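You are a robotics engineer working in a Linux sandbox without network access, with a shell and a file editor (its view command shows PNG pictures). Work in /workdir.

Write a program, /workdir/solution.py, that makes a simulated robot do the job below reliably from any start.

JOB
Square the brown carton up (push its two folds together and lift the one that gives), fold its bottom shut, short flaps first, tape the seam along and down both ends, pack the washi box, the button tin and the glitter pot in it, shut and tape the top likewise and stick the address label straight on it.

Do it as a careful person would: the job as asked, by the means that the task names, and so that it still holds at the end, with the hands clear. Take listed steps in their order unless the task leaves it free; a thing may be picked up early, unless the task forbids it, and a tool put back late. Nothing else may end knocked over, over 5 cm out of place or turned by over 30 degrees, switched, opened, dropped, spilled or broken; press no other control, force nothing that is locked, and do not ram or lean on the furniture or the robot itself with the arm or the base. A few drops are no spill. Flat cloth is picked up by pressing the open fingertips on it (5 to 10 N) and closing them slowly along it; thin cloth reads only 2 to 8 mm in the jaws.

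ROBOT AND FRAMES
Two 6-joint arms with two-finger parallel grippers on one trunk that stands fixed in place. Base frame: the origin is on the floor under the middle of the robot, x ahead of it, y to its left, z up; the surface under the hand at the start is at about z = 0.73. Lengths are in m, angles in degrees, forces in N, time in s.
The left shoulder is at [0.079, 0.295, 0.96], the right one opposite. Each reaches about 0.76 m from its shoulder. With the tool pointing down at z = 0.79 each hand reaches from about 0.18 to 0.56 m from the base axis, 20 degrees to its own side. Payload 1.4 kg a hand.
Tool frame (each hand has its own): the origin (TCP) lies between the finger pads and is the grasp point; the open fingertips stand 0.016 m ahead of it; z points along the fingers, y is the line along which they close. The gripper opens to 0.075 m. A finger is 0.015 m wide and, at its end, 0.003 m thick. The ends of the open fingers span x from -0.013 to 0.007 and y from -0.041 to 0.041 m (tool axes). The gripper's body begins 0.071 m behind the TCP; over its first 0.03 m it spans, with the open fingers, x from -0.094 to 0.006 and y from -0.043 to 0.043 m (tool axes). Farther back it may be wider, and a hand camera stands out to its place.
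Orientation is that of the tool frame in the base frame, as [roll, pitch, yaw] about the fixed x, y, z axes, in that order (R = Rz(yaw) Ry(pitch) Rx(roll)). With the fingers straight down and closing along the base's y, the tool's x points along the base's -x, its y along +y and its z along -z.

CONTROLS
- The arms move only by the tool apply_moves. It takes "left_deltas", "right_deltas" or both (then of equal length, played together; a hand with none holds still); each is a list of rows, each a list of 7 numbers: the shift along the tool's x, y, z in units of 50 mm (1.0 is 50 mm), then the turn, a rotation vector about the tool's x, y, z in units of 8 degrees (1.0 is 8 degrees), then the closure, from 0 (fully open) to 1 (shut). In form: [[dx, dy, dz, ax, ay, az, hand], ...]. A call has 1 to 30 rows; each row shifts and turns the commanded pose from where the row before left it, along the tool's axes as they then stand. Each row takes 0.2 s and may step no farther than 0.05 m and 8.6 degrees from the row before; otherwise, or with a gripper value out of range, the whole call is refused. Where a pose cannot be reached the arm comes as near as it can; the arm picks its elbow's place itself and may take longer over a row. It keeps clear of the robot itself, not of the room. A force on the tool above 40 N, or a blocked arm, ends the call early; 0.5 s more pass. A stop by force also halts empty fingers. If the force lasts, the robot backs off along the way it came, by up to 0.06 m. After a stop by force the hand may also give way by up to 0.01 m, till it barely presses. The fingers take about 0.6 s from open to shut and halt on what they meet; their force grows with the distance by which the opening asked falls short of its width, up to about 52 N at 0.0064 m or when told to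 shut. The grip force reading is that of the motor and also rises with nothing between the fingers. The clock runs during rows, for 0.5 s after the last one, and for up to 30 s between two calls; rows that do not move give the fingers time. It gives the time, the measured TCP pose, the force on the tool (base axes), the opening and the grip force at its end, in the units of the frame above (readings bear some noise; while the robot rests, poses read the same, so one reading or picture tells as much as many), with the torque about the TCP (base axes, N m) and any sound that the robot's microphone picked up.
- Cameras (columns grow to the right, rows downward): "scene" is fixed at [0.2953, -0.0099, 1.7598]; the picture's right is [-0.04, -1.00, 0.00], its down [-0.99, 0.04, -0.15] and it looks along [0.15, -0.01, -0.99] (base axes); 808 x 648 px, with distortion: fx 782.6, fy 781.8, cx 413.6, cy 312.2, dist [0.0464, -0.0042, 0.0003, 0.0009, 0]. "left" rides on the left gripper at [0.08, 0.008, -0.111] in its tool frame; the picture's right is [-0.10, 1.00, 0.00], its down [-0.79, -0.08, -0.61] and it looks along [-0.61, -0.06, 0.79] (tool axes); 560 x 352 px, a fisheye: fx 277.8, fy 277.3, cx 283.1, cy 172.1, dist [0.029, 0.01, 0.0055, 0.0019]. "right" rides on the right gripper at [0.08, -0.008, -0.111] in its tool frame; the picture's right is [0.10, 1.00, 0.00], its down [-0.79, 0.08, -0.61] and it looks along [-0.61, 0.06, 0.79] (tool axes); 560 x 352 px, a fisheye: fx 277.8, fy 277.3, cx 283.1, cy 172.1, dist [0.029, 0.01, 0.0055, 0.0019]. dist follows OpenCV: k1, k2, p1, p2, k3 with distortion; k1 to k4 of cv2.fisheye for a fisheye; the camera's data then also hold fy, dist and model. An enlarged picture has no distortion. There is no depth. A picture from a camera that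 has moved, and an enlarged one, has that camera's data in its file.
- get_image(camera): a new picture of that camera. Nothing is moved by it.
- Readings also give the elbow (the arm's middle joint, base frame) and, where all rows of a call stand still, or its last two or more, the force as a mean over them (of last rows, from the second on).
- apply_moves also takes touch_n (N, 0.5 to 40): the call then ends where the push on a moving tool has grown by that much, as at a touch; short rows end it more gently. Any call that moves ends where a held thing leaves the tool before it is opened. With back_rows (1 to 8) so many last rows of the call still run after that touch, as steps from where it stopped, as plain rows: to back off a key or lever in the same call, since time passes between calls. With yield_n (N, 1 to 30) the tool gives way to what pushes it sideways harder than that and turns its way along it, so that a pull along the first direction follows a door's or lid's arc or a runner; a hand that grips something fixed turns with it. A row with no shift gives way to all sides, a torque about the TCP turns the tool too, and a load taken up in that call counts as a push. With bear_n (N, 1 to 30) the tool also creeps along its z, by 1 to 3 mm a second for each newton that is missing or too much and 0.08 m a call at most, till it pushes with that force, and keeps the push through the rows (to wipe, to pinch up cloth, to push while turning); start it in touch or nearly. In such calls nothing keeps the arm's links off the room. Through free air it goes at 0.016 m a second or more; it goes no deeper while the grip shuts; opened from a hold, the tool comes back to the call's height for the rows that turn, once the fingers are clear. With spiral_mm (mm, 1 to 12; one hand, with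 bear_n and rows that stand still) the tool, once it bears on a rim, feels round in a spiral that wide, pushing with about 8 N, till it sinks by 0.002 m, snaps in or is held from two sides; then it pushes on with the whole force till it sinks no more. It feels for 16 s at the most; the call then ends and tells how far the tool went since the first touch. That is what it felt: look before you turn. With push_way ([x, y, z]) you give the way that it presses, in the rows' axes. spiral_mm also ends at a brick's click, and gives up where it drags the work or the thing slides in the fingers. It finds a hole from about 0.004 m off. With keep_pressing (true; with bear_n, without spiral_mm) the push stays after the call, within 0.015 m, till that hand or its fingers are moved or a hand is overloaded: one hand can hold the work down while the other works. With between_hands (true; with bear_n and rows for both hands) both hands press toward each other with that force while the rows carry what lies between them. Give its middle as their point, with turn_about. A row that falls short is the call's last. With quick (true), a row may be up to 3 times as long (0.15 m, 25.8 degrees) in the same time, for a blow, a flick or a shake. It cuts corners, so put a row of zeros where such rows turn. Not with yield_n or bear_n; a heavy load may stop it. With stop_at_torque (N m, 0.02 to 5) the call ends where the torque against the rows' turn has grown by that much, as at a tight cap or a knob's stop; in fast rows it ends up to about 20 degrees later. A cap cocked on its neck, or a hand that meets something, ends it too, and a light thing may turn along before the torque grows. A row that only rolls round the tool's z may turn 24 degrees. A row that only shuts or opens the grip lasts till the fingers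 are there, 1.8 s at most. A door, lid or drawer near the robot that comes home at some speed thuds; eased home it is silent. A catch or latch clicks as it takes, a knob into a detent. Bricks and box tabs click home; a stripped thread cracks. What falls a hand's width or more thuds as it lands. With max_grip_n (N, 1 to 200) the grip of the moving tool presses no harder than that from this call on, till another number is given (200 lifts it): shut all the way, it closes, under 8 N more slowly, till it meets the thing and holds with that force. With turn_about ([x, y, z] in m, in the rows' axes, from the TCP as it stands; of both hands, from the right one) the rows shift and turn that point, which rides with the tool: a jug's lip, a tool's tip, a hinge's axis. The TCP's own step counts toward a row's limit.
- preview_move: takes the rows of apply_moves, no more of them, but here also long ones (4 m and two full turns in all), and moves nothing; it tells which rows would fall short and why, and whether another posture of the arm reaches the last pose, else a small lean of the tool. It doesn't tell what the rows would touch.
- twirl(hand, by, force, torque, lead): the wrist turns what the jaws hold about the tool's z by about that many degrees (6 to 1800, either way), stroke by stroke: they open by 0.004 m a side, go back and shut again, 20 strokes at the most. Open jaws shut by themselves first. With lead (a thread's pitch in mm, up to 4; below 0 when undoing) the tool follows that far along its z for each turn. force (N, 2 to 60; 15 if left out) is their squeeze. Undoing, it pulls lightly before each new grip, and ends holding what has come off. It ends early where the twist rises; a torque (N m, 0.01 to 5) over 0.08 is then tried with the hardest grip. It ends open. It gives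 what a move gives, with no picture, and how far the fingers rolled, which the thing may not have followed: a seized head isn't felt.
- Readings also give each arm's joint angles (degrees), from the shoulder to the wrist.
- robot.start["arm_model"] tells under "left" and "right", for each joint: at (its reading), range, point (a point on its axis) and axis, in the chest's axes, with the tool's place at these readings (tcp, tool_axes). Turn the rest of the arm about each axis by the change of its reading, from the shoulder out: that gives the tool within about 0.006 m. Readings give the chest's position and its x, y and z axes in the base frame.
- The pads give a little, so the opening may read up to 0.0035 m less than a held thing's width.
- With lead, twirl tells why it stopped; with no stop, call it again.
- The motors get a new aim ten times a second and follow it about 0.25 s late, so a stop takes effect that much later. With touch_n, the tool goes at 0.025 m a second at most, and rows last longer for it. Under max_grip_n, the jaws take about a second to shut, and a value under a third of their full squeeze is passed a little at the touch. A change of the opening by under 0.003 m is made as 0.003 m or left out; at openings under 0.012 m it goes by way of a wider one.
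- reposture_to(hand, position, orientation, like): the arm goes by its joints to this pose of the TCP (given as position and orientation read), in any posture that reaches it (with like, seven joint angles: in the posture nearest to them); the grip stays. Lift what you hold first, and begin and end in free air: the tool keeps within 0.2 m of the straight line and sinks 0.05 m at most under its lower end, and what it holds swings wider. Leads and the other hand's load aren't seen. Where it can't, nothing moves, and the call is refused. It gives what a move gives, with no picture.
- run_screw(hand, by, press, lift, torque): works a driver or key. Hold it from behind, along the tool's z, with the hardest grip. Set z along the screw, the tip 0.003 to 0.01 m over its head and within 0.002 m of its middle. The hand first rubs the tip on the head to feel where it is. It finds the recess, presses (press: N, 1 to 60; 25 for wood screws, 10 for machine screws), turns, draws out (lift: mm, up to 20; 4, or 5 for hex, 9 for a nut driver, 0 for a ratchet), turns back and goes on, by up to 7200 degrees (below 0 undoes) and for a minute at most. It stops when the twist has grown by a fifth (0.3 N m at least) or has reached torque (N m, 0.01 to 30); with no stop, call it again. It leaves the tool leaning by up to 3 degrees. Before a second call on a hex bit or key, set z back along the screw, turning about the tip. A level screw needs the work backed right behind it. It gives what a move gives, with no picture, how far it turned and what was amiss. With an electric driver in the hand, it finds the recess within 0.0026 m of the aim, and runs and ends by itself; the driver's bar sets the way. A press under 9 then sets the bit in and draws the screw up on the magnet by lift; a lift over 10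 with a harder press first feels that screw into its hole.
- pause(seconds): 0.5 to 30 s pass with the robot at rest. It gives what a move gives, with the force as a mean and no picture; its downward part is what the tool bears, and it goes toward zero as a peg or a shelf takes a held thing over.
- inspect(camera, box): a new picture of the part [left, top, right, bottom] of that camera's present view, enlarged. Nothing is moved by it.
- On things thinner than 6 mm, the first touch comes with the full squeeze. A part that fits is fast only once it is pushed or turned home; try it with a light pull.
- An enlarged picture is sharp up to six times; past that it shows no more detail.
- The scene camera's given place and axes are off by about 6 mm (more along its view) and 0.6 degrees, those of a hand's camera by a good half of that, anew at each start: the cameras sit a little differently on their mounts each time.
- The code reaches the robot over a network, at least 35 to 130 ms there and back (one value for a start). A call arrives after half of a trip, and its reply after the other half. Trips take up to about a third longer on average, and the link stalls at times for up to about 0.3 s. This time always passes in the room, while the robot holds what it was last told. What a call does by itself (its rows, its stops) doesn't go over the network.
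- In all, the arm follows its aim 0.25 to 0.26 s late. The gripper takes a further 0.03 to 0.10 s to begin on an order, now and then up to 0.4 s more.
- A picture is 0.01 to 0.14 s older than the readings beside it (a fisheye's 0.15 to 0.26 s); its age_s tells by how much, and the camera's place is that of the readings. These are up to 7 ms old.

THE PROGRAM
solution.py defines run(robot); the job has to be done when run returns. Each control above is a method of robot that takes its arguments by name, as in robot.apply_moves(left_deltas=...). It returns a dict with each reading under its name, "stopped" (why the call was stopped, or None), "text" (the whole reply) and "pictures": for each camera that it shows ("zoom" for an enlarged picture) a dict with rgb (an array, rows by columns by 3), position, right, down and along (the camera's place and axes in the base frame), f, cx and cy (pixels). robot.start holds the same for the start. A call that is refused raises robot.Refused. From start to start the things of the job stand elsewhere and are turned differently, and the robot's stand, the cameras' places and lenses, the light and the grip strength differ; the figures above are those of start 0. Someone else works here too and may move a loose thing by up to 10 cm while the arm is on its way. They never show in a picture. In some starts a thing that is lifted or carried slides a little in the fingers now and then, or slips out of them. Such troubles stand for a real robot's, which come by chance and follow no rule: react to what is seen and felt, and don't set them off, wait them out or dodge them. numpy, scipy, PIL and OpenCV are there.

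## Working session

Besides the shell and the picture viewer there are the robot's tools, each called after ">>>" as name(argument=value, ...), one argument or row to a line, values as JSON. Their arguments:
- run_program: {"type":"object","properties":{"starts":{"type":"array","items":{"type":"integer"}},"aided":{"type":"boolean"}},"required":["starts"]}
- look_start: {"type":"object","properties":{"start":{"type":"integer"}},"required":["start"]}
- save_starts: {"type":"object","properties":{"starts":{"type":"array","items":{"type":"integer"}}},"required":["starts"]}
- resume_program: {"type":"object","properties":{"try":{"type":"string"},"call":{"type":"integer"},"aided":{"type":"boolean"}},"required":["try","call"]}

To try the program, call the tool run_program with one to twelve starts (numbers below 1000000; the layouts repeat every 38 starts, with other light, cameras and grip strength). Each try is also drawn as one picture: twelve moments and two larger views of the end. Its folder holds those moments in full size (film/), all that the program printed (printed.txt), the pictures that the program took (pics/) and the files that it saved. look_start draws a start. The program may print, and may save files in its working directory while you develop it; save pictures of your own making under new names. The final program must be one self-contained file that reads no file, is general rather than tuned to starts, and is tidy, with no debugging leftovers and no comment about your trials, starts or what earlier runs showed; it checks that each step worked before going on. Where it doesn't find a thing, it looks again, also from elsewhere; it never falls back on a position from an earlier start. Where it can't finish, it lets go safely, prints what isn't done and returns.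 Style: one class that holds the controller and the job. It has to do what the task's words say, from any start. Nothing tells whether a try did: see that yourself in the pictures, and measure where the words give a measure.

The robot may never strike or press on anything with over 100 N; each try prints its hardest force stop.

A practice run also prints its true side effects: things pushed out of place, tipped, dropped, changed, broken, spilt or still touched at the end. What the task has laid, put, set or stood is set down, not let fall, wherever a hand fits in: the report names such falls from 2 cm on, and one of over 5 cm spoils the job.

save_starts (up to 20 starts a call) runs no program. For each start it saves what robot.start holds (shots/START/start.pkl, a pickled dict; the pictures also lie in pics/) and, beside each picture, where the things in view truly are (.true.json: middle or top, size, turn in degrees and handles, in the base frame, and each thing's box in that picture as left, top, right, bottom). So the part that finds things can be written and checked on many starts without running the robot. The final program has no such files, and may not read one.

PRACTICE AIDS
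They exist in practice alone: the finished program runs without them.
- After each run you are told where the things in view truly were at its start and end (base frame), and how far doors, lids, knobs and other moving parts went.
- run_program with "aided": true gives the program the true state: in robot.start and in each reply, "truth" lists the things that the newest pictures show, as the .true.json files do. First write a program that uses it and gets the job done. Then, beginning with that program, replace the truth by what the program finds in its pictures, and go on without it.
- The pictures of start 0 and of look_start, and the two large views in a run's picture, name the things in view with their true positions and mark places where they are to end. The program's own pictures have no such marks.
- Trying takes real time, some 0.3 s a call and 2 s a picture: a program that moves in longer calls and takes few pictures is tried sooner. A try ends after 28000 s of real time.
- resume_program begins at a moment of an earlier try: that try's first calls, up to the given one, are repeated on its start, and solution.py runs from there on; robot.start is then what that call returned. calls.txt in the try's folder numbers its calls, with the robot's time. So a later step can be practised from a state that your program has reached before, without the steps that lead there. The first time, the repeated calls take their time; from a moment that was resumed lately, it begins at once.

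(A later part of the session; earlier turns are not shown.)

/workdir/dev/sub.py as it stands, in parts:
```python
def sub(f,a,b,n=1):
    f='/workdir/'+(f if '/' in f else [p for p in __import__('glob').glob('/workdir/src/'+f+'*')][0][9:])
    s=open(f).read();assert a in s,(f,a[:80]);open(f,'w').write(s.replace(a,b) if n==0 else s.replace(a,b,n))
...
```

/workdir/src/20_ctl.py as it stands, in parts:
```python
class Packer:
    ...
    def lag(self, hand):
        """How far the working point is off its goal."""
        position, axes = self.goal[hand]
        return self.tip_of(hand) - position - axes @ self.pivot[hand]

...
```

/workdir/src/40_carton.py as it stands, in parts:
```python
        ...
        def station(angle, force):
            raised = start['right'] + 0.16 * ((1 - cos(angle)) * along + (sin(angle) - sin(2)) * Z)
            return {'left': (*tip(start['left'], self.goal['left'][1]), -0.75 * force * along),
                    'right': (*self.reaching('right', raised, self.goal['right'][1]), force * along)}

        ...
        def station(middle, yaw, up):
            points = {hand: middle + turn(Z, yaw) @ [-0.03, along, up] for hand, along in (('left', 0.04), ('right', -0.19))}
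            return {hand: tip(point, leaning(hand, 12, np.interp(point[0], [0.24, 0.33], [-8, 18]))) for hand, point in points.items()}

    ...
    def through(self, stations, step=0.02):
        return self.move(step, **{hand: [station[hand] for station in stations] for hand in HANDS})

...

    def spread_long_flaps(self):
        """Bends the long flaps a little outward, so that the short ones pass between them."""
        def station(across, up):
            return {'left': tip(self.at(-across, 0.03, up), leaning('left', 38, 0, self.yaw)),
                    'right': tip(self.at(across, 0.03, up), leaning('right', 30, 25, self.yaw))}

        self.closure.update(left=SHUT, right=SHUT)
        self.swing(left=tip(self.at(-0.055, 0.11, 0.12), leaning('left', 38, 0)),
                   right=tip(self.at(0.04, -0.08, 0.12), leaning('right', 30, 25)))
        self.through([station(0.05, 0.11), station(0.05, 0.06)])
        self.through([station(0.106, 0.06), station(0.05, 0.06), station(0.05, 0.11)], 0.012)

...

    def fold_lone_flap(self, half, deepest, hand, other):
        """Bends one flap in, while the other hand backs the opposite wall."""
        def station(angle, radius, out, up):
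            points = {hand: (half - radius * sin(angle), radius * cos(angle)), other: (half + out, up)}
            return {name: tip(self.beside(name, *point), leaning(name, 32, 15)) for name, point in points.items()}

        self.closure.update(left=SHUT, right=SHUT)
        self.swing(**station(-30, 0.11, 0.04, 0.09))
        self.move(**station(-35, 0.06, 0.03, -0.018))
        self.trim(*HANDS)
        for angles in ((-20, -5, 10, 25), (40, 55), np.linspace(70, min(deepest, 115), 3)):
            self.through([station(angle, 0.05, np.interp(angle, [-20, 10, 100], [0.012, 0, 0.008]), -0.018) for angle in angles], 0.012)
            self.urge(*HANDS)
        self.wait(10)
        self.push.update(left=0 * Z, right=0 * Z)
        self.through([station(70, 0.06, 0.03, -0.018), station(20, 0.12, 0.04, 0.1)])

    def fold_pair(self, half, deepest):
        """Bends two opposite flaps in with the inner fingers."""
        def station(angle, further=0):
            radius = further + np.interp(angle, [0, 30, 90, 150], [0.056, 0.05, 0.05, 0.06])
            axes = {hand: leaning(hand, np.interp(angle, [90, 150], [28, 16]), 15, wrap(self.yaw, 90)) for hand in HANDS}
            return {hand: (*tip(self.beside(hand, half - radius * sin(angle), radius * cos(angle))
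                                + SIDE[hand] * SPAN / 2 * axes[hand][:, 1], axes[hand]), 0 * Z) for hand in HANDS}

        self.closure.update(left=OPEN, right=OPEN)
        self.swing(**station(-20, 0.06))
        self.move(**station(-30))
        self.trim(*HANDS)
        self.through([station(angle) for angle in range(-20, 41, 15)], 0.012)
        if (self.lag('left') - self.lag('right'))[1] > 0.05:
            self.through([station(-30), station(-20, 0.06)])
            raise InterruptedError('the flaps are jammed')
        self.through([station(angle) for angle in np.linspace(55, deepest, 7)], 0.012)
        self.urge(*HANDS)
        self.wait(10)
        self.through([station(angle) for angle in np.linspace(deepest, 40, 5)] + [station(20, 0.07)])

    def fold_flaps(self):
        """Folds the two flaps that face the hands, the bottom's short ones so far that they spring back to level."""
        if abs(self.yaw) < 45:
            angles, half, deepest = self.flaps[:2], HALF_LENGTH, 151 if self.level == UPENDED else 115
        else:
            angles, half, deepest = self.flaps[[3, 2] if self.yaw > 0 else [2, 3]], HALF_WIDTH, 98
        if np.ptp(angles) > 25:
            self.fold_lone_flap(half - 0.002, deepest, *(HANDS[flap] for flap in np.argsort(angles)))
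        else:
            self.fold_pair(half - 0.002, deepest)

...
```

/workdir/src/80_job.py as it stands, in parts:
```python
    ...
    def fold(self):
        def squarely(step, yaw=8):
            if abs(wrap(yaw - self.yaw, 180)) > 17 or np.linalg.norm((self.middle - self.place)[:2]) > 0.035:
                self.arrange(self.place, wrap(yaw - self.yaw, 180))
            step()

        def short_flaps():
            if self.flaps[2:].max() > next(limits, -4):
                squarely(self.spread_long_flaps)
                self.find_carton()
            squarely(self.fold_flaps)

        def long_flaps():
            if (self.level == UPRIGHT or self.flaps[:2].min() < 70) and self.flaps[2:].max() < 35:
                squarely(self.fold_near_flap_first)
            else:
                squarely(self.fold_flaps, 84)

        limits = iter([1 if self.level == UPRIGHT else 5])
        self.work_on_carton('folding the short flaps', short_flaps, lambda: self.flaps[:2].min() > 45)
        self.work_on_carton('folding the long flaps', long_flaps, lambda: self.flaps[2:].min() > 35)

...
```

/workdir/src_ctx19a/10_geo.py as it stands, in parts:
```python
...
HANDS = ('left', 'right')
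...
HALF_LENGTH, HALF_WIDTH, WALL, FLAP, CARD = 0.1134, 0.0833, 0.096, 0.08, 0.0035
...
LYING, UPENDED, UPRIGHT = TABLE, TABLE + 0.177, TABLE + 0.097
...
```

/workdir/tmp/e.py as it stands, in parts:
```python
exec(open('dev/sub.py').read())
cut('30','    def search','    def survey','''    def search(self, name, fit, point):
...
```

```bash
cd /workdir && for r in runs/131_* runs/136_*; do r=${r#runs/}; n=$(grep -m1 -E "^ *[0-9]+ +[0-9]+ .*urge" runs/$r/log.txt | awk '{print $1}'); [ -z "$n" ] && continue; echo -n "$r "; dev/fl $r $((n-7)) $((n+4)) B | grep -E "^($n|$((n+2))) |carton" | sed -E 's/F\[[^]]*\]//g; s/^carton B (\[[^]]*\]) [^[]*/\1/; s/pair:th.*\|//; s/urge:mo//' | tr '\n' ' ' | tr -s ' '; echo; done
```

```text
131_start171 [468 -203][0 0 -2 2] err [2 -8] 0.1 127 l e[4 -1 -1] r e[-1 2 -1] | 156,150,-1,-2 468,-198,901 -87 129 102,102,-1,-2 469,-197,901 -86 [468 -203][90 74 -2 -2] err [-1 -7] -0.4 
131_start172 [434 -190][2 -2 2 0] err [2 -10] 1.5 136 l e[4 -2 -3] r e[2 2 -1] | 146,151,-1,-3 436,-184,901 -87 138 98,99,-1,-3 438,-186,901 -86 [437 -195][50 90 -2 -2] err [2 -8] 0.7 
131_start173 [422 -201][2 0 0 -2] err [1 -6] 1.1 170 l e[4 -3 -2] r e[3 3 1] | 145,144,1,-4 423,-198,901 -92 172 90,88,1,-4 422,-198,901 -91 [421 -204][90 90 0 -2] err [-1 -7] -0.8 
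131_start174 [455 -134][0 0 0 0] err [2 -9] 4.4 132 l e[4 -4 0] r e[2 1 1] | 156,142,-2,-2 459,-137,901 -90 134 97,96,-2,-1 459,-132,901 -90 [453 -133][90 90 0 -2] err [-4 -1] 1.7 
131_start176 [443 -192][0 0 -4 2] err [7 -8] 2.3 106 l e[5 -2 -1] r e[-1 2 2] | 154,144,-2,-4 441,-192,901 -89 108 98,97,-2,-4 441,-189,901 -88 [440 -195][90 78 -2 -2] err [2 -5] 0.2 
131_start177 [470 -150][0 2 -2 -2] err [3 -12] 1.9 130 l e[3 -1 0] r e[0 0 0] | 163,152,-2,-8 471,-143,901 -88 132 101,94,-2,-8 471,-139,901 -87 [471 -149][90 86 -4 -4] err [2 -10] 1.2 
131_start178 [420 -134][0 2 2 0] err [6 -10] 5.4 135 l e[3 -3 -1] r e[2 3 2] | 151,144,-2,-2 422,-13,901 -94 137 98,98,-1,-1 422,-129,901 -94 [422 -125][90 90 0 -2] err [2 5] 1.7 
131_start179 [445 -196][0 0 0 0] err [-4 -14] 0.7 148 l e[2 -3 0] r e[0 2 2] | 159,143,-2,-2 446,-194,901 -92 150 99,99,-1,-2 449,-189,901 -92 [446 -193][90 90 -2 -2] err [-3 -3] 0.8 
131_start180 [457 -151][0 0 0 0] err [1 -7] 1.2 132 l e[4 -4 -2] r e[2 1 2] | 144,148,1,0 459,-148,901 -88 134 89,91,1,0 459,-148,901 -88 [456 -156][90 90 0 -2] err [-1 -7] 1.7 
131_start181 [448 -172][0 0 -2 -4] err [0 -4] 2.1 126 l e[5 -5 1] r e[2 2 2] | 152,144,-1,-4 449,-169,901 -89 128 99,99,-1,-4 449,-166,901 -88 [448 -171][90 78 -6 -2] err [1 -3] 1.7 
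131_start182 [447 -139][0 0 0 0] err [7 -7] 3.9 132 l e[5 -5 1] r e[2 2 1] | 142,149,-2,-4 447,-131,901 -91 134 98,99,-1,-4 447,-137,901 -91 [446 -136][90 90 0 -4] err [1 2] 1.6 
131_start183 [456 -206][0 0 -2 2] err [0 -8] 0.5 | 1,-1,1,1 456,-197,901 -86 133 l e[4 -2 -3] r e[-1 1 -1] | 154,150,-1,-2 457,-201,901 -86 135 100,101,-1,-2 457,-202,901 -85 [455 -208][90 68 -2 -2] err [-2 -7] -0.4 
136_start175 [455 -191][0 0 -2 4] err [-1 -10] 0.5 123 l e[3 -1 -1] r e[0 2 0] | 158,141,-2,-2 456,-191,901 -96 125 97,92,-1,-2 456,-186,901 -96 [455 -187][90 90 -4 0] err [-1 -1] -0.3 
136_start184 [437 -161][0 2 -2 4] err [8 0] 1.7 138 l e[5 -5 0] r e[2 3 2] | 129,140,-1,-2 433,-164,901 -91 140 81,85,-1,-2 434,-166,901 -90 [437 -164][82 90 0 0] err [4 3] 0.8 
136_start185 [451 -131][2 0 2 0] err [-1 -5] 3.7 131 l e[4 -2 -3] r e[2 2 1] | 158,142,-2,-2 457,-133,901 -93 133 97,97,-2,-2 457,-129,901 -93 [451 -129][90 90 0 -2] err [-3 0] 2.5 
136_start186 [440 -142][-2 0 -2 2] err [-1 -6] 1.0 129 l e[3 -4 1] r e[4 2 2] | 159,146,1,-1 443,-137,901 -94 131 98,91,1,-1 443,-134,901 -94 [439 -141][90 70 0 -2] err [-2 -6] 1.4 
136_start189 [398 -138][2 -2 -2 4] err [6 -9] 3.0 134 l e[2 -3 -1] r e[3 4 1] | 164,138,-2,-2 399,-142,901 -93 136 101,85,-1,-2 401,-138,901 -93 [398 -140][90 86 -2 -2] err [-1 -1] -0.6 
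136_start193 [465 -194][0 0 0 0] err [0 -14] -0.1 129 l e[3 -3 -2] r e[0 1 -1] | 159,139,-2,-3 464,-198,901 -89 131 99,85,-1,-3 466,-193,901 -90 [465 -199][90 78 -2 -4] err [0 -5] 0.0 
136_start196 [459 -156][2 0 0 -2] err [3 -14] 4.4 127 l e[3 -6 4] r e[0 4 3] | 168,133,-1,-7 464,-161,901 -95 129 103,82,-1,-7 466,-148,901 -94 [461 -150][50 82 0 -6] err [-3 -2] 1.1 
136_start197 [460 -203][0 0 0 0] err [2 -3] -0.3 169 l e[3 -2 -5] r e[-1 2 0] | 148,145,0,0 457,-201,901 -86 171 96,96,0,0 459,-208,901 -86 [460 -210][68 90 0 -2] err [1 -3] -0.1 
136_start198 [456 -139][-2 0 0 0] err [4 -9] 3.2 137 l e[5 -5 0] r e[1 4 3] | 140,144,-2,-2 459,-134,901 -90 139 94,95,-1,-2 459,-137,901 -89 [457 -139][90 90 -2 -2] err [1 -2] 1.1 
136_start199 [461 -157][2 0 -4 -2] err [4 -8] 2.4 165 l e[5 -3 0] r e[3 3 2] | 143,144,-2,-6 461,-153,901 -90 167 93,94,-1,-6 462,-157,901 -90 [460 -162][90 78 -4 -2] err [1 -4] 1.2 
136_start200 [436 -139][0 0 -2 2] err [8 -7] 3.8 135 l e[4 -3 -1] r e[2 3 2] | 148,142,-2,-2 433,-135,901 -92 137 96,96,-1,-2 432,-134,901 -92 [432 -133][90 90 -2 -2] err [2 2] 1.3 
136_start213 [464 -193][0 2 -2 4] err [-1 -12] -0.6 135 l e[1 1 -3] r e[3 4 3] | 161,136,-2,-2 464,-194,901 -94 137 101,84,-1,-2 467,-191,901 -96 [466 -195][90 86 -4 0] err [-1 -4] -0.6 
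```

```bash
cd /workdir && cat dev/sub.py && cat > tmp/e1.py <<'E'
exec(open('dev/sub.py').read())
sub('40','''    def spread_long_flaps(self):
        """Bends the long flaps a little outward, so that the short ones pass between them."""''','''    def spread_long_flaps(self, reach):
        """Bends the long flaps a little outward, so that the short ones pass between them."""''')
sub('40','''        self.through([station(0.106, 0.06), station(0.05, 0.06), station(0.05, 0.11)], 0.012)''','''        self.through([station(reach, 0.055), station(0.05, 0.06), station(0.05, 0.11)], 0.012)''')
sub('40','def fold_lone_flap(self, half, deepest, hand, other):','def fold_lone_flap(self, half, lever, deepest, hand, other):')
sub('40','''        for angles in ((-20, -5, 10, 25), (40, 55), np.linspace(70, min(deepest, 115), 3)):
            self.through([station(angle, 0.05, np.interp(angle, [-20, 10, 100], [0.012, 0, 0.008]), -0.018) for angle in angles], 0.012)''',
'''        for angles in ((-20, -5, 10, 20), [28], [36], [46], [58], np.linspace(72, min(deepest, 115), 3)):
            self.through([station(angle, np.interp(angle, [40, 90], [lever, 0.05]),
                                  np.interp(angle, [-20, 10, 100], [0.012, -0.002, 0.006]), -0.018) for angle in angles], 0.012)''')
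sub('40','def fold_pair(self, half, deepest):','def fold_pair(self, half, lever, deepest):')
sub('40','np.interp(angle, [0, 30, 90, 150], [0.056, 0.05, 0.05, 0.06])','np.interp(angle, [-10, 30, 40, 90, 150], [0.06, lever, lever, 0.05, 0.06])')
sub('40','np.interp(angle, [90, 150], [28, 16])','np.interp(angle, [90, 157], [28, 13])')
sub('40',"(self.lag('left') - self.lag('right'))[1] > 0.05:","(self.lag('left') - self.lag('right'))[1] > 0.7 * lever:")
sub('40','''            angles, half, deepest = self.flaps[:2], HALF_LENGTH, 151 if self.level == UPENDED else 115
        else:
            angles, half, deepest = self.flaps[[3, 2] if self.yaw > 0 else [2, 3]], HALF_WIDTH, 98
        if np.ptp(angles) > 25:
            self.fold_lone_flap(half - 0.002, deepest, *(HANDS[flap] for flap in np.argsort(angles)))
        else:
            self.fold_pair(half - 0.002, deepest)''','''            angles, bend = self.flaps[:2], (HALF_LENGTH - 0.002, 0.052, 157 if self.level == UPENDED else 115)
        else:
            angles, bend = self.flaps[[3, 2] if self.yaw > 0 else [2, 3]], (HALF_WIDTH - 0.002, 0.06, 98)
        if np.ptp(angles) > 25:
            self.fold_lone_flap(*bend, *(HANDS[flap] for flap in np.argsort(angles)))
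        else:
            self.fold_pair(*bend)''')
sub('80','''                squarely(self.spread_long_flaps)''','''                squarely(lambda: self.spread_long_flaps(next(reaches, 0.13)))''')
sub('80','''            if (self.level == UPRIGHT or self.flaps[:2].min() < 70) and self.flaps[2:].max() < 35:''','''            if self.flaps[2:].max() < 35 and (self.level == UPRIGHT or next(singly)):''')
sub('80','''        limits = iter([1 if self.level == UPRIGHT else 5])
''','''        limits, reaches, singly = iter([1 if self.level == UPRIGHT else 5]), iter((0.11, 0.122)), iter((False, True) * 4)
''')
E
python3 tmp/e1.py; cat dev/wrap.py | head -120
```

```text
def sub(f,a,b,n=1):
    f='/workdir/'+(f if '/' in f else [p for p in __import__('glob').glob('/workdir/src/'+f+'*')][0][9:])
    s=open(f).read();assert a in s,(f,a[:80]);open(f,'w').write(s.replace(a,b) if n==0 else s.replace(a,b,n))
def cut(f,a,b,new):
    f='/workdir/'+(f if '/' in f else [p for p in __import__('glob').glob('/workdir/src/'+f+'*')][0][9:])
    s=open(f).read();i=s.index(a);j=s.index(b,i+1) if b else len(s);open(f,'w').write(s[:i]+new+s[j:])

# ---------------------------------------------------------------- dev
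import pickle, glob, copy
np.set_printoptions(precision=3,suppress=True,linewidth=220)
Gun.__reduce__=Block.__reduce__=lambda g:(tuple,(list(g),))
class Proxy:
    def __init__(s,robot,dev): s._r=robot;s._d=dev;s.start=robot.start;s.Refused=robot.Refused
    def __getattr__(s,k):
        f=getattr(s._r,k)
        def call(**kw):
            r=f(**kw);s._d.n+=1;s._d.after(k,kw,r);s._d.save();return r
        return call
SKIP={'robot','now','f','sf','n','start'}
class Dev(Packer):
    aided=True
    def __init__(s,robot,run=None,call=0,old=False):
        s.n=call;ME[:]=[s];s._lf=open('looks.pkl','wb');s.f=open('log.txt','w');s.sf=open('state.pkl','wb');s.truth={};s.watch=True
        for t in robot.start.get('truth',[]): s.truth[t['name']]=t
        Packer.__init__(s,Proxy(robot,s))
        if run:
            f=open(glob.glob(f'/workdir/runs/{run}/state.pkl')[0],'rb');now=s.truth
            if 1:
                try:
                    while True:
                        n,d,r=pickle.load(f)
                        if n==call: s.__dict__.update(d);st=r
                except EOFError: pass
            if hasattr(s,'things'): s.things={n:Block(*q) for n,q in s.things.items()}
            for k in('gun','gun_rest','gun_home'):
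                g=getattr(s,k,None)
                if g: setattr(s,k,gun_at(*g[0][:2],*g[1:]))
            s.truth.update(now if type(robot).__name__!='Fake' else {})
            if type(robot).__name__=='Fake': robot.set(s.aim);s.now=dict(robot.r)
    def save(s):
        pickle.dump((s.n,{k:({n:tuple(q) for n,q in v.items()} if k=='things' else v) for k,v in s.__dict__.items() if k not in SKIP and not k.startswith('_') and not callable(v)},{k:v for k,v in s.now.items() if k not in('pictures','text','truth','arm_model')}),s.sf);s.sf.flush()
    def log(s,*a): print(*a,file=s.f,flush=True)
    def after(s,name,kw,r):
        for t in r.get('truth',[]): s.truth[t['name']]=t
        s._last=r.get('truth',[])
        if name in('get_image','inspect') and not s.fake(): s.note(name,kw,r)
        if name=='reposture_to': return s.log(f'{s.n:3d} {name}',r['text'][:150].replace('\n',' '))
        if name!='apply_moves': return s.log(f'{s.n:3d} {name}',*[v for v in kw.values()])
        import sys
        f=sys._getframe(2)
        while f.f_code.co_name in('play','move','swing','shift','grip','trim','through','lift'): last=f.f_code.co_name;f=f.f_back
        s.now=r
        for h in HANDS:
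            if h+'_deltas' not in kw: continue
            p,R=s.pose(h);t=p+R@s.pivot[h];a=s.goal[h]
            s.log(f"{s.n:3d} {r['clock']:.0f} {f.f_code.co_name[:9]}:{last[:2]} {h[0]}",np.round(t*1000).astype(int),'e',np.round((t-a[0]-a[1]@s.pivot[h])*1000).astype(int),np.round(turn_vector(R@a[1].T)).astype(int),'F',np.round(r[h+'_contact_force']).astype(int),'o',round(r[h+'_opening']*1000),'m',round(margin(h,*s.aim[h])),r['stopped'] or '',*[f'{k[:70]}:{str(v)[:90]}' for k,v in r.items() if k not in('stopped','text','clock','truth','pictures','arm_model') and not k.startswith(('left_','right_','chest')) and 'allow' not in k and 'so far' not in k])
        if s.watch and 'truth' in r: s.angles()
    def angles(s):
        T=s.truth;n=lambda k:round(T.get('brown carton '+k,{}).get('now',-999));t=T.get('brown carton',{})
        line=' '.join(map(str,['      wall',n('left wall'),'B',[n(k+' bottom flap') for k in('left','right','front','back')],'T',[n(k+' top flap') for k in('left','right','front','back')],T.get('brown carton inside',{}).get('top'),t.get('yaw'),t.get('tilt')])).replace(', ',',')
        if line!=getattr(s,'_line',''): s.log(line);s._line=line
    def fake(s): return type(s.robot._r).__name__=='Fake'
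    def note(s,name,kw,r):
        import sys
        f=sys._getframe(2);names=[]
        while f and len(names)<6: names.append(f.f_code.co_name);f=f.f_back
        names=[n for n in names if n not in('look','glance','call','after','<lambda>','views','search')]
        pickle.dump(dict(n=s.n,by=names,cam=kw.get('camera'),kind=name,truth=r.get('truth'),all=copy.deepcopy(s.truth),pose={h:s.pose(h) for h in HANDS},opening={h:s.now[h+'_opening'] for h in HANDS},
            **{k:getattr(s,k,None) for k in('middle','yaw','place','gun','level','flaps','hold','wood','eye_error','label')},things={n:tuple(q) for n,q in s.things.items()}),s._lf);s._lf.flush()
    def true_rim(s,z):
        c=[];T={t['name']:t for t in s._last};ref=s.truth['brown carton inside']['top'] if 'brown carton inside' in T else None
        if 'brown carton inside' in T: t=T['brown carton inside'];c=[(np.array(t['top']),t['yaw'])]
        W={n:np.array(t['centre']) for n,t in T.items() if n=='brown carton' or n.startswith('brown') and(n.endswith('wall') or n.endswith('flap'))}
        if ref is None: ref=np.mean(list(W.values()),0)
        for n,t in T.items():
            if n=='brown carton': yaw=t['yaw'];d=0.0817*turn(Z,yaw)@Y
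            elif n.startswith('brown') and n.endswith('wall'):
                v=np.array(t['centre'])-t['pivot'];yaw=np.degrees(np.arctan2(v[1],v[0]));d=turn(Z,yaw)@Y*(0.0817 if 'back' in n else 0.1117);yaw+=0 if 'back' in n else 90
            else: continue
            c.append((min((np.array(t['centre'])+k*d for k in(1,-1)),key=lambda p:np.linalg.norm((p-ref)[:2])),yaw))
        if not c:
            for n,t in T.items():
                if n.endswith('flap') and('front' in n or 'back' in n) and t['pivot'][2]>z-0.02:
                    v=np.array(t['centre'])-t['pivot'];d=unit(v*[1,1,0]);c.append((np.array(t['pivot'])+0.0817*d,np.degrees(np.arctan2(d[1],d[0]))+90))
        y0=c[0][1];return np.r_[np.mean([p for p,_ in c],0)[:2],z],wrap(y0+np.mean([wrap(y-y0,180) for _,y in c])+90,180)
    def seen(s): return {t['name']:t for t in getattr(s,'_last',[])}
    def find_carton(s,*levels):
        if s.fake():
            s.park();c=s.look();first=not hasattr(s,'level');s.level=levels[-1] if levels else s.level;t=s.truth.get('brown carton',{'centre':[.45,-.1],'yaw':-90})
            if s.level==LYING: s.middle,s.yaw=(np.r_[t['centre'][:2],TABLE],t['yaw']+90) if not hasattr(s,'_slid') else (s._slid,0)
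            else: s.middle=np.r_[(s.place if levels==(LYING,UPENDED) else s.things['carton'].top)[:2],s.level]
            s.shear=90;s.flaps=np.array([60,60,60,60.]) if hasattr(s,'_folded') else np.array([60,60,0,0.])*hasattr(s,'_short');s.things['carton']=carton_block(s.middle,s.yaw,s.shear,s.flaps);return c
        c=Packer.find_carton(s,*levels);T=s.seen();e=''
        try:
            if s.level==LYING: t=T['brown carton'];m,y=np.array(t['centre']),t['yaw']+90
            else: m,y=s.true_rim(s.level)
            e=f'err {mm(s.middle-m)[:2]} {wrap(s.yaw-y,180):.1f}'
        except Exception: pass
        s.log('      carton',{LYING:'L',UPENDED:'B',UPRIGHT:'T'}[s.level],mm(s.middle)[:2],round(s.yaw),round(s.shear),s.flaps.astype(int),e);s.angles();return c
    def slide_flat(s,p): Packer.slide_flat(s,p);s._slid=p
    def fold_near_flap_first(s): Packer.fold_near_flap_first(s);s._folded=1
    def turn_over(s,*a): Packer.turn_over(s,*a);s.__dict__.pop('_folded',0);s.__dict__.pop('_short',0)
    def fold_flaps(s): Packer.fold_flaps(s);setattr(s,'_short' if abs(s.yaw)<45 else '_folded',1)
    def slide(s,place,by):
        a=Packer.slide(s,place,by)
        if s.fake(): s.yaw=wrap(s.yaw+a,180)
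        return a
    def calibrate(s):
        Packer.calibrate(s);s.log('      eye',mm(s.eye_error),'edge',s.edge)
        if s.fake(): s.eye_error*=0
    def roll_up_end(s):
        try: return Packer.roll_up_end(s)
        except InterruptedError:
            if s.fake(): return -0.125
            raise
    def insist(s,what,step,*a):
        def st():
            try: step()
            except InterruptedError as e: s.log('      trouble',what,str(e)[:70]);raise
        Packer.insist(s,what,st,*a)
    def half_taped(s):
        COVER.clear();r=Packer.half_taped(s) or s.fake();s.log('      taped',r,COVER,mm(s.track));return r
    def find_label(s):
        if s.fake(): t=s.truth['address label'];s.search=lambda *a:(np.r_[t['centre'][:2],LABEL_HEIGHT],t['yaw'])
        Packer.find_label(s);t=s.seen().get('address label');s.log('      label',mm(s.label[0])[:2],round(s.label[1]),Q,*(('err',mm(s.label[0]-t['centre']),round(wrap(s.label[1]-t['yaw']),1)) if t else ()))
    def find_thing(s,n):
```

```bash
cd /workdir && cat src/50_tape.py; dev/sm 136_start184 "^ (trouble|taped|held)" 150 | head -40
```

```text
    # The tape gun

    def gun_grasp(self, gun, hold, up=0, back=0):
        """The pose that holds the lying gun by its handle. hold gives the tool's axes in those of the gun."""
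        return gun.handle + turn(Z, gun.yaw) @ (GUN_GRIP - back * X) + up * Z, turn(Z, gun.yaw) @ hold

    def best_hold(self, *places, back=0):
        """A hold with which the right hand reaches the gun at each of these places, or None."""
        def worth(hold):
            poses = [self.gun_grasp(place, hold, up, back) for place in places for up in (0, 0.08)]
            return min(min(margin('right', *pose), 500 * clearance(*pose, self.others()), 8) for pose in poses)

        leans = (25, 10, 35, -5, -20, -33, -45)[:7 if back else 5]
        hold = max((turn(Y, -lean) @ turn(Z, roll) @ DOWN for roll in (0, 180) for lean in leans), key=worth)
        return hold if worth(hold) > 0 else None

    def gun_lies_at(self, place):
        return (np.linalg.norm(self.gun.handle - place.handle) < 0.03 and abs(wrap(self.gun.yaw - place.yaw)) < 12
                and self.gun.stance == place.stance)

    def grip_gun(self, hold, back=0, force=200):
        """Closes the fingers on the gun's handle, so far back from the usual spot."""
        expected = self.gun
        self.closure['right'] = OPEN
        self.travel('right', *self.gun_grasp(expected, hold, 0.08, back))
        self.trim('right')
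        seen = fit_gun(self.glance('right'), expected)
        self.gun = seen or expected
        if not (seen and self.gun_lies_at(expected)):
            raise InterruptedError('the tape gun is not where it was')
        self.gun_home = self.gun_home or seen
        self.move(0.015, right=[self.gun_grasp(seen, hold, up, back) for up in (0.05, self.gun_rest.handle[2] - seen.handle[2])])
        self.grip(force, right=SHUT)
        if abs(self.now['right_opening'] - HANDLE_WIDTH) > 0.006:
            self.grip(right=OPEN)
            raise InterruptedError('the fingers missed the handle of the tape gun')

    def take_gun(self, hold):
        self.grip_gun(hold)
        self.hold, self.load['right'] = hold, (hold.T @ (GUN_MIDDLE - GUN_GRIP), GUN_WEIGHT * Z)
        self.shift(0.015, right=0.05 * Z)

    def skim(self, pose):
        """Carries the gun to a pose by the arm's joints, low over the table and without swinging out to the left."""
        outline = (GUN_OUTLINE - GUN_GRIP) @ self.hold
        way = [tool_pose('right', angles) for angles in np.linspace(*(joints('right', *end)[0] for end in (self.goal['right'], pose)), 7)]
        bounds = np.array([(0, position[1] + (outline @ axes[1]).max(), position[2] + (outline @ axes[2]).min()) for position, axes in way])
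        wanted = np.linspace(bounds[0], bounds[-1], 7)
        wanted[1:-1, 1] = np.minimum(bounds[1:-1, 1], wanted[:, 1].max() - 0.015)
        self.sag['right'] = 0 * Z, np.eye(3)
        self.move(0.045, 8, right=[(position + shift, axes) for (position, axes), shift in zip(way, wanted - bounds)][1:])

    def lay_gun(self, place):
        self.pivot['right'] = FINGERTIP * Z
        self.skim(self.gun_grasp(place, self.hold, 0.045))
        self.trim('right')
        self.move(0.008, right=self.gun_grasp(place, self.hold, 0.005))
        self.load['right'] = 0 * Z, 0 * Z
        self.move(0.004, 2, right=self.gun_grasp(place, self.hold))
        self.grip(right=OPEN)
        self.gun, self.hold = place, None
        self.shift(right=0.12 * Z)

    def turn_gun_over(self, hold):
        """Lifts the gun loosely by the end of its handle till it hangs, and lowers it onto its other side."""
        def propped(nose, angle, up=0):
            return self.gun_grasp(self.gun_rest, other, 0.25 * sin(angle) + up, 0.27 * cos(angle) - nose)

        other = CARRYING_HOLD if hold[0, 0] > 0 else TAPING_HOLD
        self.grip_gun(hold, HANDLE_END, 15)
        position, axes = self.goal['right']
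        inward = flat(BASE['right'] - position)
        self.move(0.012, right=(position + 0.29 * Z + inward * max(1 - 0.4 / np.linalg.norm(inward), 0), axes))
        self.swing(right=propped(0.05, 90, 0.04))
        self.wait(2)
        self.move(0.01, right=[propped(*stage) for stage in ((0.05, 90), (0.05, 70), (0.05, 50), (0.07, 35), (0.14, 15), (0.205, 0))])
        self.grip(right=OPEN)
        self.gun = self.gun_rest
        self.lift(0.12, 'right')

    def draw_gun(self):
        """Presses on the gun's roll, and tips the gun over where it stands on edge or else draws it into reach."""
        roll, plate = gun_point(self.gun, GUN_ROLL), -gun_axes(self.gun)[:, 2]
        if abs(plate[2]) < 0.5:
            by = 0.08 * plate * (1 if roll[0] + 0.15 * plate[0] > self.edge and distance(roll + 0.12 * plate, self.things['leaflet']) else -1)
            self.drag('right', roll + ROLL_RADIUS * Z, by, 0, 5)
        else:
            by = np.array([max(0.36 - self.gun.handle[0], self.edge + 0.08 - roll[0]), -0.6 - self.gun.handle[1], 0])
            self.drag('right', roll + 0.025 * Z, by, 0, 16)
        self.gun = self.gun._replace(handle=self.gun.handle + by)

    def bring_gun(self, place):
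        """Sees to it that the gun lies at a place, the right way up."""
        def carry():
            if self.gun.stance == 'flat' and (hold := self.best_hold(self.gun, place)) is not None:
                self.take_gun(hold)
                self.lay_gun(place)
            elif self.gun.stance == 'flipped' and (hold := self.best_hold(self.gun, back=HANDLE_END)) is not None:
                self.turn_gun_over(hold)
            else:
                self.draw_gun()

        def there():
            self.find_gun()
            return self.gun_lies_at(place)

        if not there():
            self.insist('moving the tape gun', carry, there, 10)

    def roller_at(self, across, along, up):
        """The tool pose that puts the middle of the hanging gun's roller at a point by the seam."""
        gun = turn(Z, self.yaw) @ turn(X, 20) @ axes_from(-X, -Z)
        return self.at(across, along, up) + gun @ (GUN_GRIP - ROLLER), gun @ TAPING_HOLD

    def hold_down(self):
        """Presses both long flaps shut under the open left fingers, and looks how far the carton has swayed."""
        axes = slanting('left', 48, -1, self.yaw) @ turn(Z, 180)
        self.closure['left'] = OPEN
        self.swing(left=tip(self.at(0, 0.07, 0.1), axes), right=PARKED['right'])
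        self.move(left=tip(self.at(0, 0.07, 0.06), axes))
        self.trim('left')
        self.move(0.008, left=tip(self.at(0, 0.07, 0.03), axes))
        for force in range(8, 33, 4):
            self.move(0.008, left=(*tip(self.at(0, 0.07, 0), axes), -force * Z))
            if self.now['left_contact_force'][2] > 21:
                break
        self.middle, self.yaw = fit_held_carton(self.look(self.middle, 0.45), self.middle, self.yaw, self.level)

    def roller_reading(self):
        """Where the roller is read to be, from the middle of the carton's rim."""
        return (self.tip_of('right') - self.middle) @ turn(Z, self.yaw)

    def roll(self, along, up, inward=0, down=0, step=0.005):
        """Takes the roller to a point, pushing with these forces, and steers it back toward its track."""
        push = inward * turn(Z, self.yaw) @ Y - down * Z
        self.move(step, right=(*self.roller_at(self.track + self.steer, along, up), push))
        self.steer += 0.4 * (self.track - self.roller_reading()[0]) * (inward > 0)

    def roll_up_end(self):
        """Rolls up the carton's end and over its edge. Returns where along the seam the roller met the end."""
        end = -HALF_LENGTH - ROLLER_RADIUS
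        self.skim(self.roller_at(0, end - 0.05, TABLE + 0.05 - self.level))
        self.move(right=self.roller_at(self.track, end - 0.035, -0.058))
        self.trim('right')
        self.steer = -0.003
        self.roll(end, -0.058, 12, step=0.008)
        self.roll(end, -0.024, 12)
        end = self.roller_reading()[1] - 0.011
        for up in np.arange(-0.014, 0.025, 0.006):
            self.roll(end, up, 9)
            if self.roller_reading()[1] > end + 0.028:
                return end
        raise InterruptedError('the roller did not get over the edge')

    def roll_along_seam(self, end):
        """Presses the roller onto the seam, rolls it back nearly to the edge and then on past the middle."""
        self.steer = 0.007
        self.roll(end + 0.035, self.roller_reading()[2], step=0.012)
        self.roll(end + 0.035, ROLLER_RADIUS - 0.004, 3, 12, 0.008)
        top = np.clip(self.roller_reading()[2], 0, 0.02) - 0.004
        for along in np.arange(0.027, 0.005, -0.005):
            if self.roller_reading()[1] > end + 0.03:
                self.roll(end + along, top, 3, 12)
        for along in np.linspace(end + 0.06, 0.025, 4):
            self.steer -= 0.003
            self.roll(along, top, 3, 12, 0.007)
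            if self.lag('right')[2] < -0.012:
                raise InterruptedError('the roller ran off the carton')

    def tape_half(self):
        """Rolls tape up the right end of the carton and along the seam past the middle, then tears it off."""
        self.hold_down()
        self.take_gun(TAPING_HOLD)
        self.pivot['right'] = TAPING_HOLD.T @ (ROLLER - GUN_GRIP)
        self.roll_along_seam(self.roll_up_end())
        self.move(0.015, right=[(*self.roller_at(0, 0.02, 0.04), 0 * Z), self.roller_at(0, -0.02, 0.1)])
        self.move(right=[self.roller_at(0, -HALF_LENGTH - aside, up) for aside, up in (
            (-0.06, 0.045), (0.03, 0.045), (0.062, 0), (0.062, TABLE + 0.05 - self.level))])
        self.lay_gun(self.gun_rest)
        self.lift(0.1, 'left')

    def taped_share(self, camera, start, end):
        """How much of a stretch shows tape. It is measured from the carton's right edge: down the end below zero, else along the seam."""
        way = np.arange(start, end, 0.002)
        points = grid(np.arange(-0.06, 0.061, 0.002), np.maximum(way, 0) - HALF_LENGTH, np.minimum(way, 0))
        return tape_cover(camera, self.middle + points @ turn(Z, self.yaw).T)

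    def half_taped(self):
        """Whether tape runs without a gap up the right end and along the shut seam to its middle."""
        scene = self.find_carton()
        side = self.peek('right', self.at(0, -HALF_LENGTH, -0.01), self.at(-0.01, -HALF_LENGTH - 0.16, 0.11))
        return (self.taped_share(side, -0.036, 0.026) > 0.92
                and max(self.taped_share(camera, 0.015, HALF_LENGTH) for camera in (side, scene)) > 0.95)
 trouble folding the long flaps stopped in row 4 (right hand): the force on the tool passed its limit 
 trouble folding the long flaps stopped in row 4 (right hand): the force on the tool passed its limit 
 trouble folding the long flaps stopped in row 3 (right hand): the force on the tool passed its limit 
 trouble folding the long flaps stopped in row 3 (right hand): the force on the tool passed its limit 
 held [10 7] -2.2 err [1 6] 0.5
 trouble taping the roller ran off the carton
 taped False [0.45] 0
 held [4 3] -0.8 err [1 6] 1.0
 taped False [0.45] 0
 held [4 1] -0.1 err [1 5] 1.1
 taped False [0.42] 12
 held [6 2] -0.8 err [1 6] 0.5
 taped False [0.45] -12
 held [3 1] -0.6 err [1 6] 0.8
 taped False [0.42] 0
 held [4 1] -0.4 err [1 3] 1.8
 taped False [0.42] 24
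 held [1 1] -0.5 err [1 5] 0.6
 taped False [0.45] -24
 held [2 1] -0.5 err [1 5] 1.5
 taped False [0.42] 0
```

```bash
cd /workdir && dev/lg2 136_start184 240 345 135 | grep -v "park\|slide\|inspect\|get_im\|grip_gun\|travel\|lay_gun" | cut -c1-120 | head -110; ls runs/136_start184/pics/*right.png | sed 's/.*\///' | tr '\n' ' '
```

```text
carton B [432 -149] 21 90 [88 88 52 44] err [4 6] 0.1
243 pause 0.5
gun flat [318 -652] 25 err [6 -2 0] 0 0
carton B [432 -150] 22 90 [88 88 52 44] err [4 5] 0.4
247 435 hold_down:sw l [403 -80 1009] e [-3 4 -2] [1 1 1] F [-5 4 -3] o 75 m 42 
247 435 hold_down:sw r [10 -593 1038] e [2 2 -2] [1 0 1] F [-1 -2 3] o 75 m 32 
248 436 hold_down:mo l [402 -81 968] e [-4 4 -3] [1 1 0] F [1 -3 1] o 75 m 51 
249 437 hold_down:tr l [407 -86 970] e [1 -2 -1] [0 0 0] F [3 -5 2] o 75 m 53 
250 438 hold_down:mo l [407 -87 945] e [1 -2 4] [-1 0 0] F [-1 0 2] o 75 m 60 
wall 89 B [88,87,52,43] T [0,0,0,0] [0.431,-0.154,0.901] -69.0 90
251 440 hold_down:mo l [400 -83 905] e [-6 2 -6] [0 1 0] F [-2 1 6] o 75 m 64 
wall 89 B [88,87,57,43] T [0,0,-1,2] [0.438,-0.15,0.901] -70.0 90
252 441 hold_down:mo l [400 -83 903] e [-6 1 -8] [0 2 0] F [-1 0 9] o 75 m 62 
wall 89 B [88,88,60,43] T [0,0,-1,2] [0.438,-0.15,0.901] -70.0 90
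253 442 hold_down:mo l [400 -83 900] e [-6 1 -11] [1 2 0] F [-3 5 9] o 75 m 61 
wall 89 B [88,88,66,43] T [0,0,-1,2] [0.438,-0.15,0.901] -70.0 90
254 443 hold_down:mo l [399 -84 897] e [-7 1 -14] [0 3 0] F [-4 2 11] o 75 m 60 
wall 89 B [89,88,72,43] T [0,0,-2,3] [0.44,-0.149,0.901] -70.0 90
255 444 hold_down:mo l [398 -84 896] e [-8 1 -15] [0 3 0] F [-2 0 16] o 75 m 59 
wall 89 B [89,88,71,43] T [0,0,-2,3] [0.44,-0.149,0.901] -70.0 90
256 445 hold_down:mo l [397 -83 894] e [-9 2 -17] [1 3 1] F [-3 3 20] o 75 m 58 
wall 90 B [89,89,75,43] T [0,0,-2,3] [0.44,-0.149,0.901] -70.0 90
257 446 hold_down:mo l [397 -83 891] e [-9 1 -20] [1 4 1] F [-3 3 21] o 75 m 56 
wall 90 B [89,89,76,43] T [0,0,-3,4] [0.441,-0.149,0.901] -70.0 90
held [10 7] -2.2 err [1 6] 0.5
gun flat [317 -647] 24 err [5 3 0] -1 0
265 457 take_gun:sh r [356 -635 782] e [1 -4 -5] [-1 0 0] F [0 -1 -7] o 22 m 23 
266 462 skim:mo r [493 -302 783] e [-7 6 -1] [2 2 -1] F [5 -3 -4] o 22 m 38 
267 464 roll_up_e:mo r [500 -295 853] e [4 0 0] [0 -1 1] F [1 0 -7] o 22 m 39 
268 465 roll_up_e:tr r [490 -291 852] e [-6 3 -1] [1 1 0] F [4 -2 -5] o 22 m 39 
269 468 roll:mo r [478 -251 859] e [-3 12 6] [1 -1 3] F [8 -12 -3] o 22 m 32 
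wall 92 B [90,89,76,43] T [0,0,-3,4] [0.443,-0.147,0.901] -69.0 90
270 470 roll:mo r [478 -248 892] e [-4 14 5] [2 -1 3] F [4 -8 -8] o 22 m 32 
wall 92 B [90,89,76,43] T [0,0,-2,4] [0.444,-0.143,0.901] -67.0 90
271 471 roll:mo r [479 -249 901] e [-2 10 4] [1 -1 2] F [7 -9 -4] o 22 m 35 
wall 92 B [90,89,76,43] T [0,0,-2,4] [0.444,-0.142,0.901] -67.0 90
272 472 roll:mo r [479 -249 906] e [-2 9 3] [1 -1 2] F [4 -7 -8] o 22 m 35 
273 473 roll:mo r [474 -236 920] e [-8 23 11] [4 0 2] F [2 -4 -7] o 22 m 35 
wall 92 B [89,89,65,43] T [0,0,-2,4] [0.444,-0.141,0.901] -66.0 90
274 474 roll:mo r [472 -236 923] e [-10 22 8] [3 1 2] F [1 -5 -8] o 22 m 35 
wall 92 B [89,89,61,43] T [0,0,-2,4] [0.444,-0.141,0.901] -66.0 90
275 475 roll:mo r [471 -236 930] e [-12 22 9] [3 1 2] F [-1 -4 -8] o 22 m 36 
wall 92 B [88,89,54,43] T [0,0,-2,4] [0.445,-0.14,0.901] -66.0 90
276 476 roll:mo r [471 -233 937] e [-13 25 10] [4 1 2] F [-2 -3 -8] o 22 m 36 
wall 90 B [94,87,46,43] T [0,0,-1,4] [0.445,-0.135,0.901] -65.0 90
277 477 roll:mo r [471 -232 944] e [-14 25 11] [4 1 2] F [-3 -4 -9] o 22 m 36 
wall 90 B [94,87,40,43] T [0,0,-1,4] [0.446,-0.134,0.901] -64.0 90
278 478 roll:mo r [483 -232 942] e [6 -9 -1] [-2 -1 -1] F [5 -4 -2] o 22 m 48 
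wall 90 B [94,87,47,43] T [0,0,-1,4] [0.446,-0.134,0.901] -64.0 90
279 480 roll:mo r [451 -215 905] e [-27 8 -14] [1 5 0] F [-1 -1 0] o 22 m 49 
wall 90 B [94,110,48,43] T [0,0,-1,4] [0.446,-0.134,0.901] -64.0 90
280 481 roll:mo r [453 -211 900] e [-34 17 -7] [2 5 1] F [-2 -1 5] o 22 m 49 
wall 90 B [94,113,48,43] T [0,0,-1,4] [0.446,-0.134,0.901] -64.0 90
281 482 roll:mo r [456 -209 899] e [-37 22 -8] [3 6 2] F [-8 2 -1] o 22 m 49 
wall 90 B [94,114,48,43] T [0,0,-2,4] [0.446,-0.134,0.901] -64.0 90
282 483 roll:mo r [457 -209 900] e [-40 25 -7] [4 7 2] F [-8 4 -1] o 22 m 48 
wall 90 B [94,114,48,43] T [0,0,-2,4] [0.447,-0.133,0.901] -64.0 90
283 484 roll:mo r [458 -210 900] e [-45 29 -7] [4 7 2] F [-6 4 -2] o 22 m 48 
284 485 roll:mo r [460 -211 901] e [-47 31 -6] [5 8 2] F [-6 4 -2] o 22 m 48 
wall 88 B [94,113,48,43] T [0,0,-3,4] [0.448,-0.133,0.901] -64.0 90
285 487 roll:mo r [469 -194 889] e [-20 -2 -18] [-1 4 1] F [3 -6 4] o 22 m 54 
wall 88 B [94,130,52,43] T [0,0,-3,4] [0.448,-0.133,0.901] -64.0 90
trouble taping the roller ran off the carton
recover
286 489 recover:li l [409 -87 970] e [3 -2 -1] [0 0 0] F [-2 1 -2] o 75 m 51 
286 489 recover:li r [488 -192 966] e [0 0 -1] [-1 0 0] F [-4 1 -8] o 22 m 53 
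wall 88 B [89,88,42,38] T [0,0,-1,4] [0.45,-0.123,0.901] -63.0 90
287 494 recover:sw r [545 -582 868] e [2 5 9] [-1 -2 1] F [-1 1 -2] o 22 m 24 
wall 88 B [89,88,45,37] T [0,0,1,4] [0.444,-0.132,0.901] -67.0 90
288 496 skim:mo r [355 -628 782] e [0 6 0] [1 0 1] F [2 -6 -7] o 22 m 24 
294 504 rise:li l [412 -90 1033] e [6 -5 7] [-1 -1 0] F [-4 4 -3] o 75 m 38 
295 505 rise:li r [358 -640 881] e [3 -6 -4] [-2 0 0] F [2 0 -3] o 75 m 23 
carton B [447 -128] 23 88 [90 88 44 38] err [5 5] 1.3
wall 88 B [89,88,45,37] T [0,0,1,1] [0.444,-0.132,0.901] -67.0 90
300 pause 0.5
taped False [0.45] 0
302 518 rise:li r [515 -260 1036] e [-1 2 -5] [-1 -1 1] F [1 -1 0] o 75 m 3 
305 pause 0.5
gun flat [317 -654] 23 err [5 -3 0] -1 0
carton B [448 -129] 23 88 [90 88 44 38] err [5 5] 1.4
wall 90 B [87,87,45,37] T [0,0,0,1] [0.452,-0.136,0.901] -64.0 90
wall 90 B [87,87,45,37] T [0,0,0,1] [0.439,-0.177,0.901] -73.0 90
carton B [441 -171] 17 90 [88 88 44 38] err [3 6] 0.6
317 552 hold_down:sw l [419 -100 1011] e [-2 5 0] [1 1 1] F [-4 4 -2] o 75 m 32 
317 552 hold_down:sw r [8 -590 1037] e [0 5 -3] [0 -1 1] F [0 0 0] o 0 m 32 
wall 90 B [87,87,45,37] T [0,0,0,0] [0.439,-0.177,0.901] -73.0 90
318 553 hold_down:mo l [417 -99 966] e [-4 5 -5] [1 2 0] F [6 -5 1] o 75 m 46 
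319 554 hold_down:tr l [422 -106 971] e [1 -1 0] [0 0 0] F [3 -2 0] o 75 m 48 
320 556 hold_down:mo l [422 -105 944] e [1 -1 3] [0 0 0] F [2 -3 2] o 75 m 55 
321 557 hold_down:mo l [415 -104 908] e [-6 0 -3] [0 1 -1] F [-1 0 6] o 75 m 59 
wall 90 B [88,88,62,37] T [0,0,-1,2] [0.444,-0.175,0.901] -74.0 90
322 558 hold_down:mo l [415 -104 905] e [-6 0 -6] [0 1 -1] F [-2 1 6] o 75 m 58 
wall 90 B [88,88,68,37] T [0,0,-1,2] [0.445,-0.175,0.901] -74.0 90
323 559 hold_down:mo l [413 -105 902] e [-7 -1 -9] [0 2 0] F [-2 0 9] o 75 m 57 
wall 90 B [88,88,69,37] T [0,0,-2,3] [0.446,-0.174,0.901] -74.0 90
324 560 hold_down:mo l [412 -105 899] e [-8 -1 -12] [0 2 0] F [-3 1 12] o 75 m 55 
wall 90 B [89,89,74,37] T [0,0,-2,3] [0.446,-0.174,0.901] -74.0 90
325 561 hold_down:mo l [412 -105 896] e [-9 -1 -15] [0 3 0] F [-1 1 15] o 75 m 54 
wall 90 B [89,89,80,37] T [0,0,-2,3] [0.446,-0.174,0.901] -74.0 90
326 562 hold_down:mo l [411 -104 894] e [-9 0 -17] [0 3 0] F [-4 2 17] o 75 m 53 
wall 90 B [90,90,86,37] T [0,0,-2,3] [0.446,-0.174,0.901] -74.0 90
327 563 hold_down:mo l [414 -106 892] e [-6 -1 -19] [0 3 1] F [-1 0 19] o 75 m 52 
wall 90 B [90,90,90,37] T [0,0,-1,2] [0.444,-0.175,0.901] -74.0 90
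held [4 3] -0.8 err [1 6] 1.0
gun flat [319 -648] 22 err [7 3 0] -2 0
335 575 take_gun:sh r [357 -637 783] e [1 -4 -4] [-1 0 0] F [0 -4 -7] o 22 m 21 
336 580 skim:mo r [487 -328 782] e [-8 8 -2] [2 2 -1] F [4 -3 -5] o 22 m 37 
337 581 roll_up_e:mo r [489 -321 851] e [-1 1 -2] [0 0 0] F [1 -1 -7] o 22 m 38 
338 582 roll_up_e:tr r [490 -321 853] e [-1 1 0] [0 0 0] F [-3 2 -6] o 22 m 38 
339 585 roll:mo r [468 -263 864] e [-10 27 11] [4 1 3] F [7 -9 -4] o 22 m 31 
000_right.png 026_right.png 032_right.png 038_right.png 055_right.png 284_right.png 303_right.png 345_right.png 350_right.png 377_right.png 415_right.png 420_right.png 447_right.png 486_right.png 491_right.png 518_right.png 556_right.png 561_right.png 588_right.png 626_right.png 631_right.png 650_right.png 688_right.png 693_right.png 720_right.png 759_right.png 764_right.png 782_right.png 820_right.png 
```

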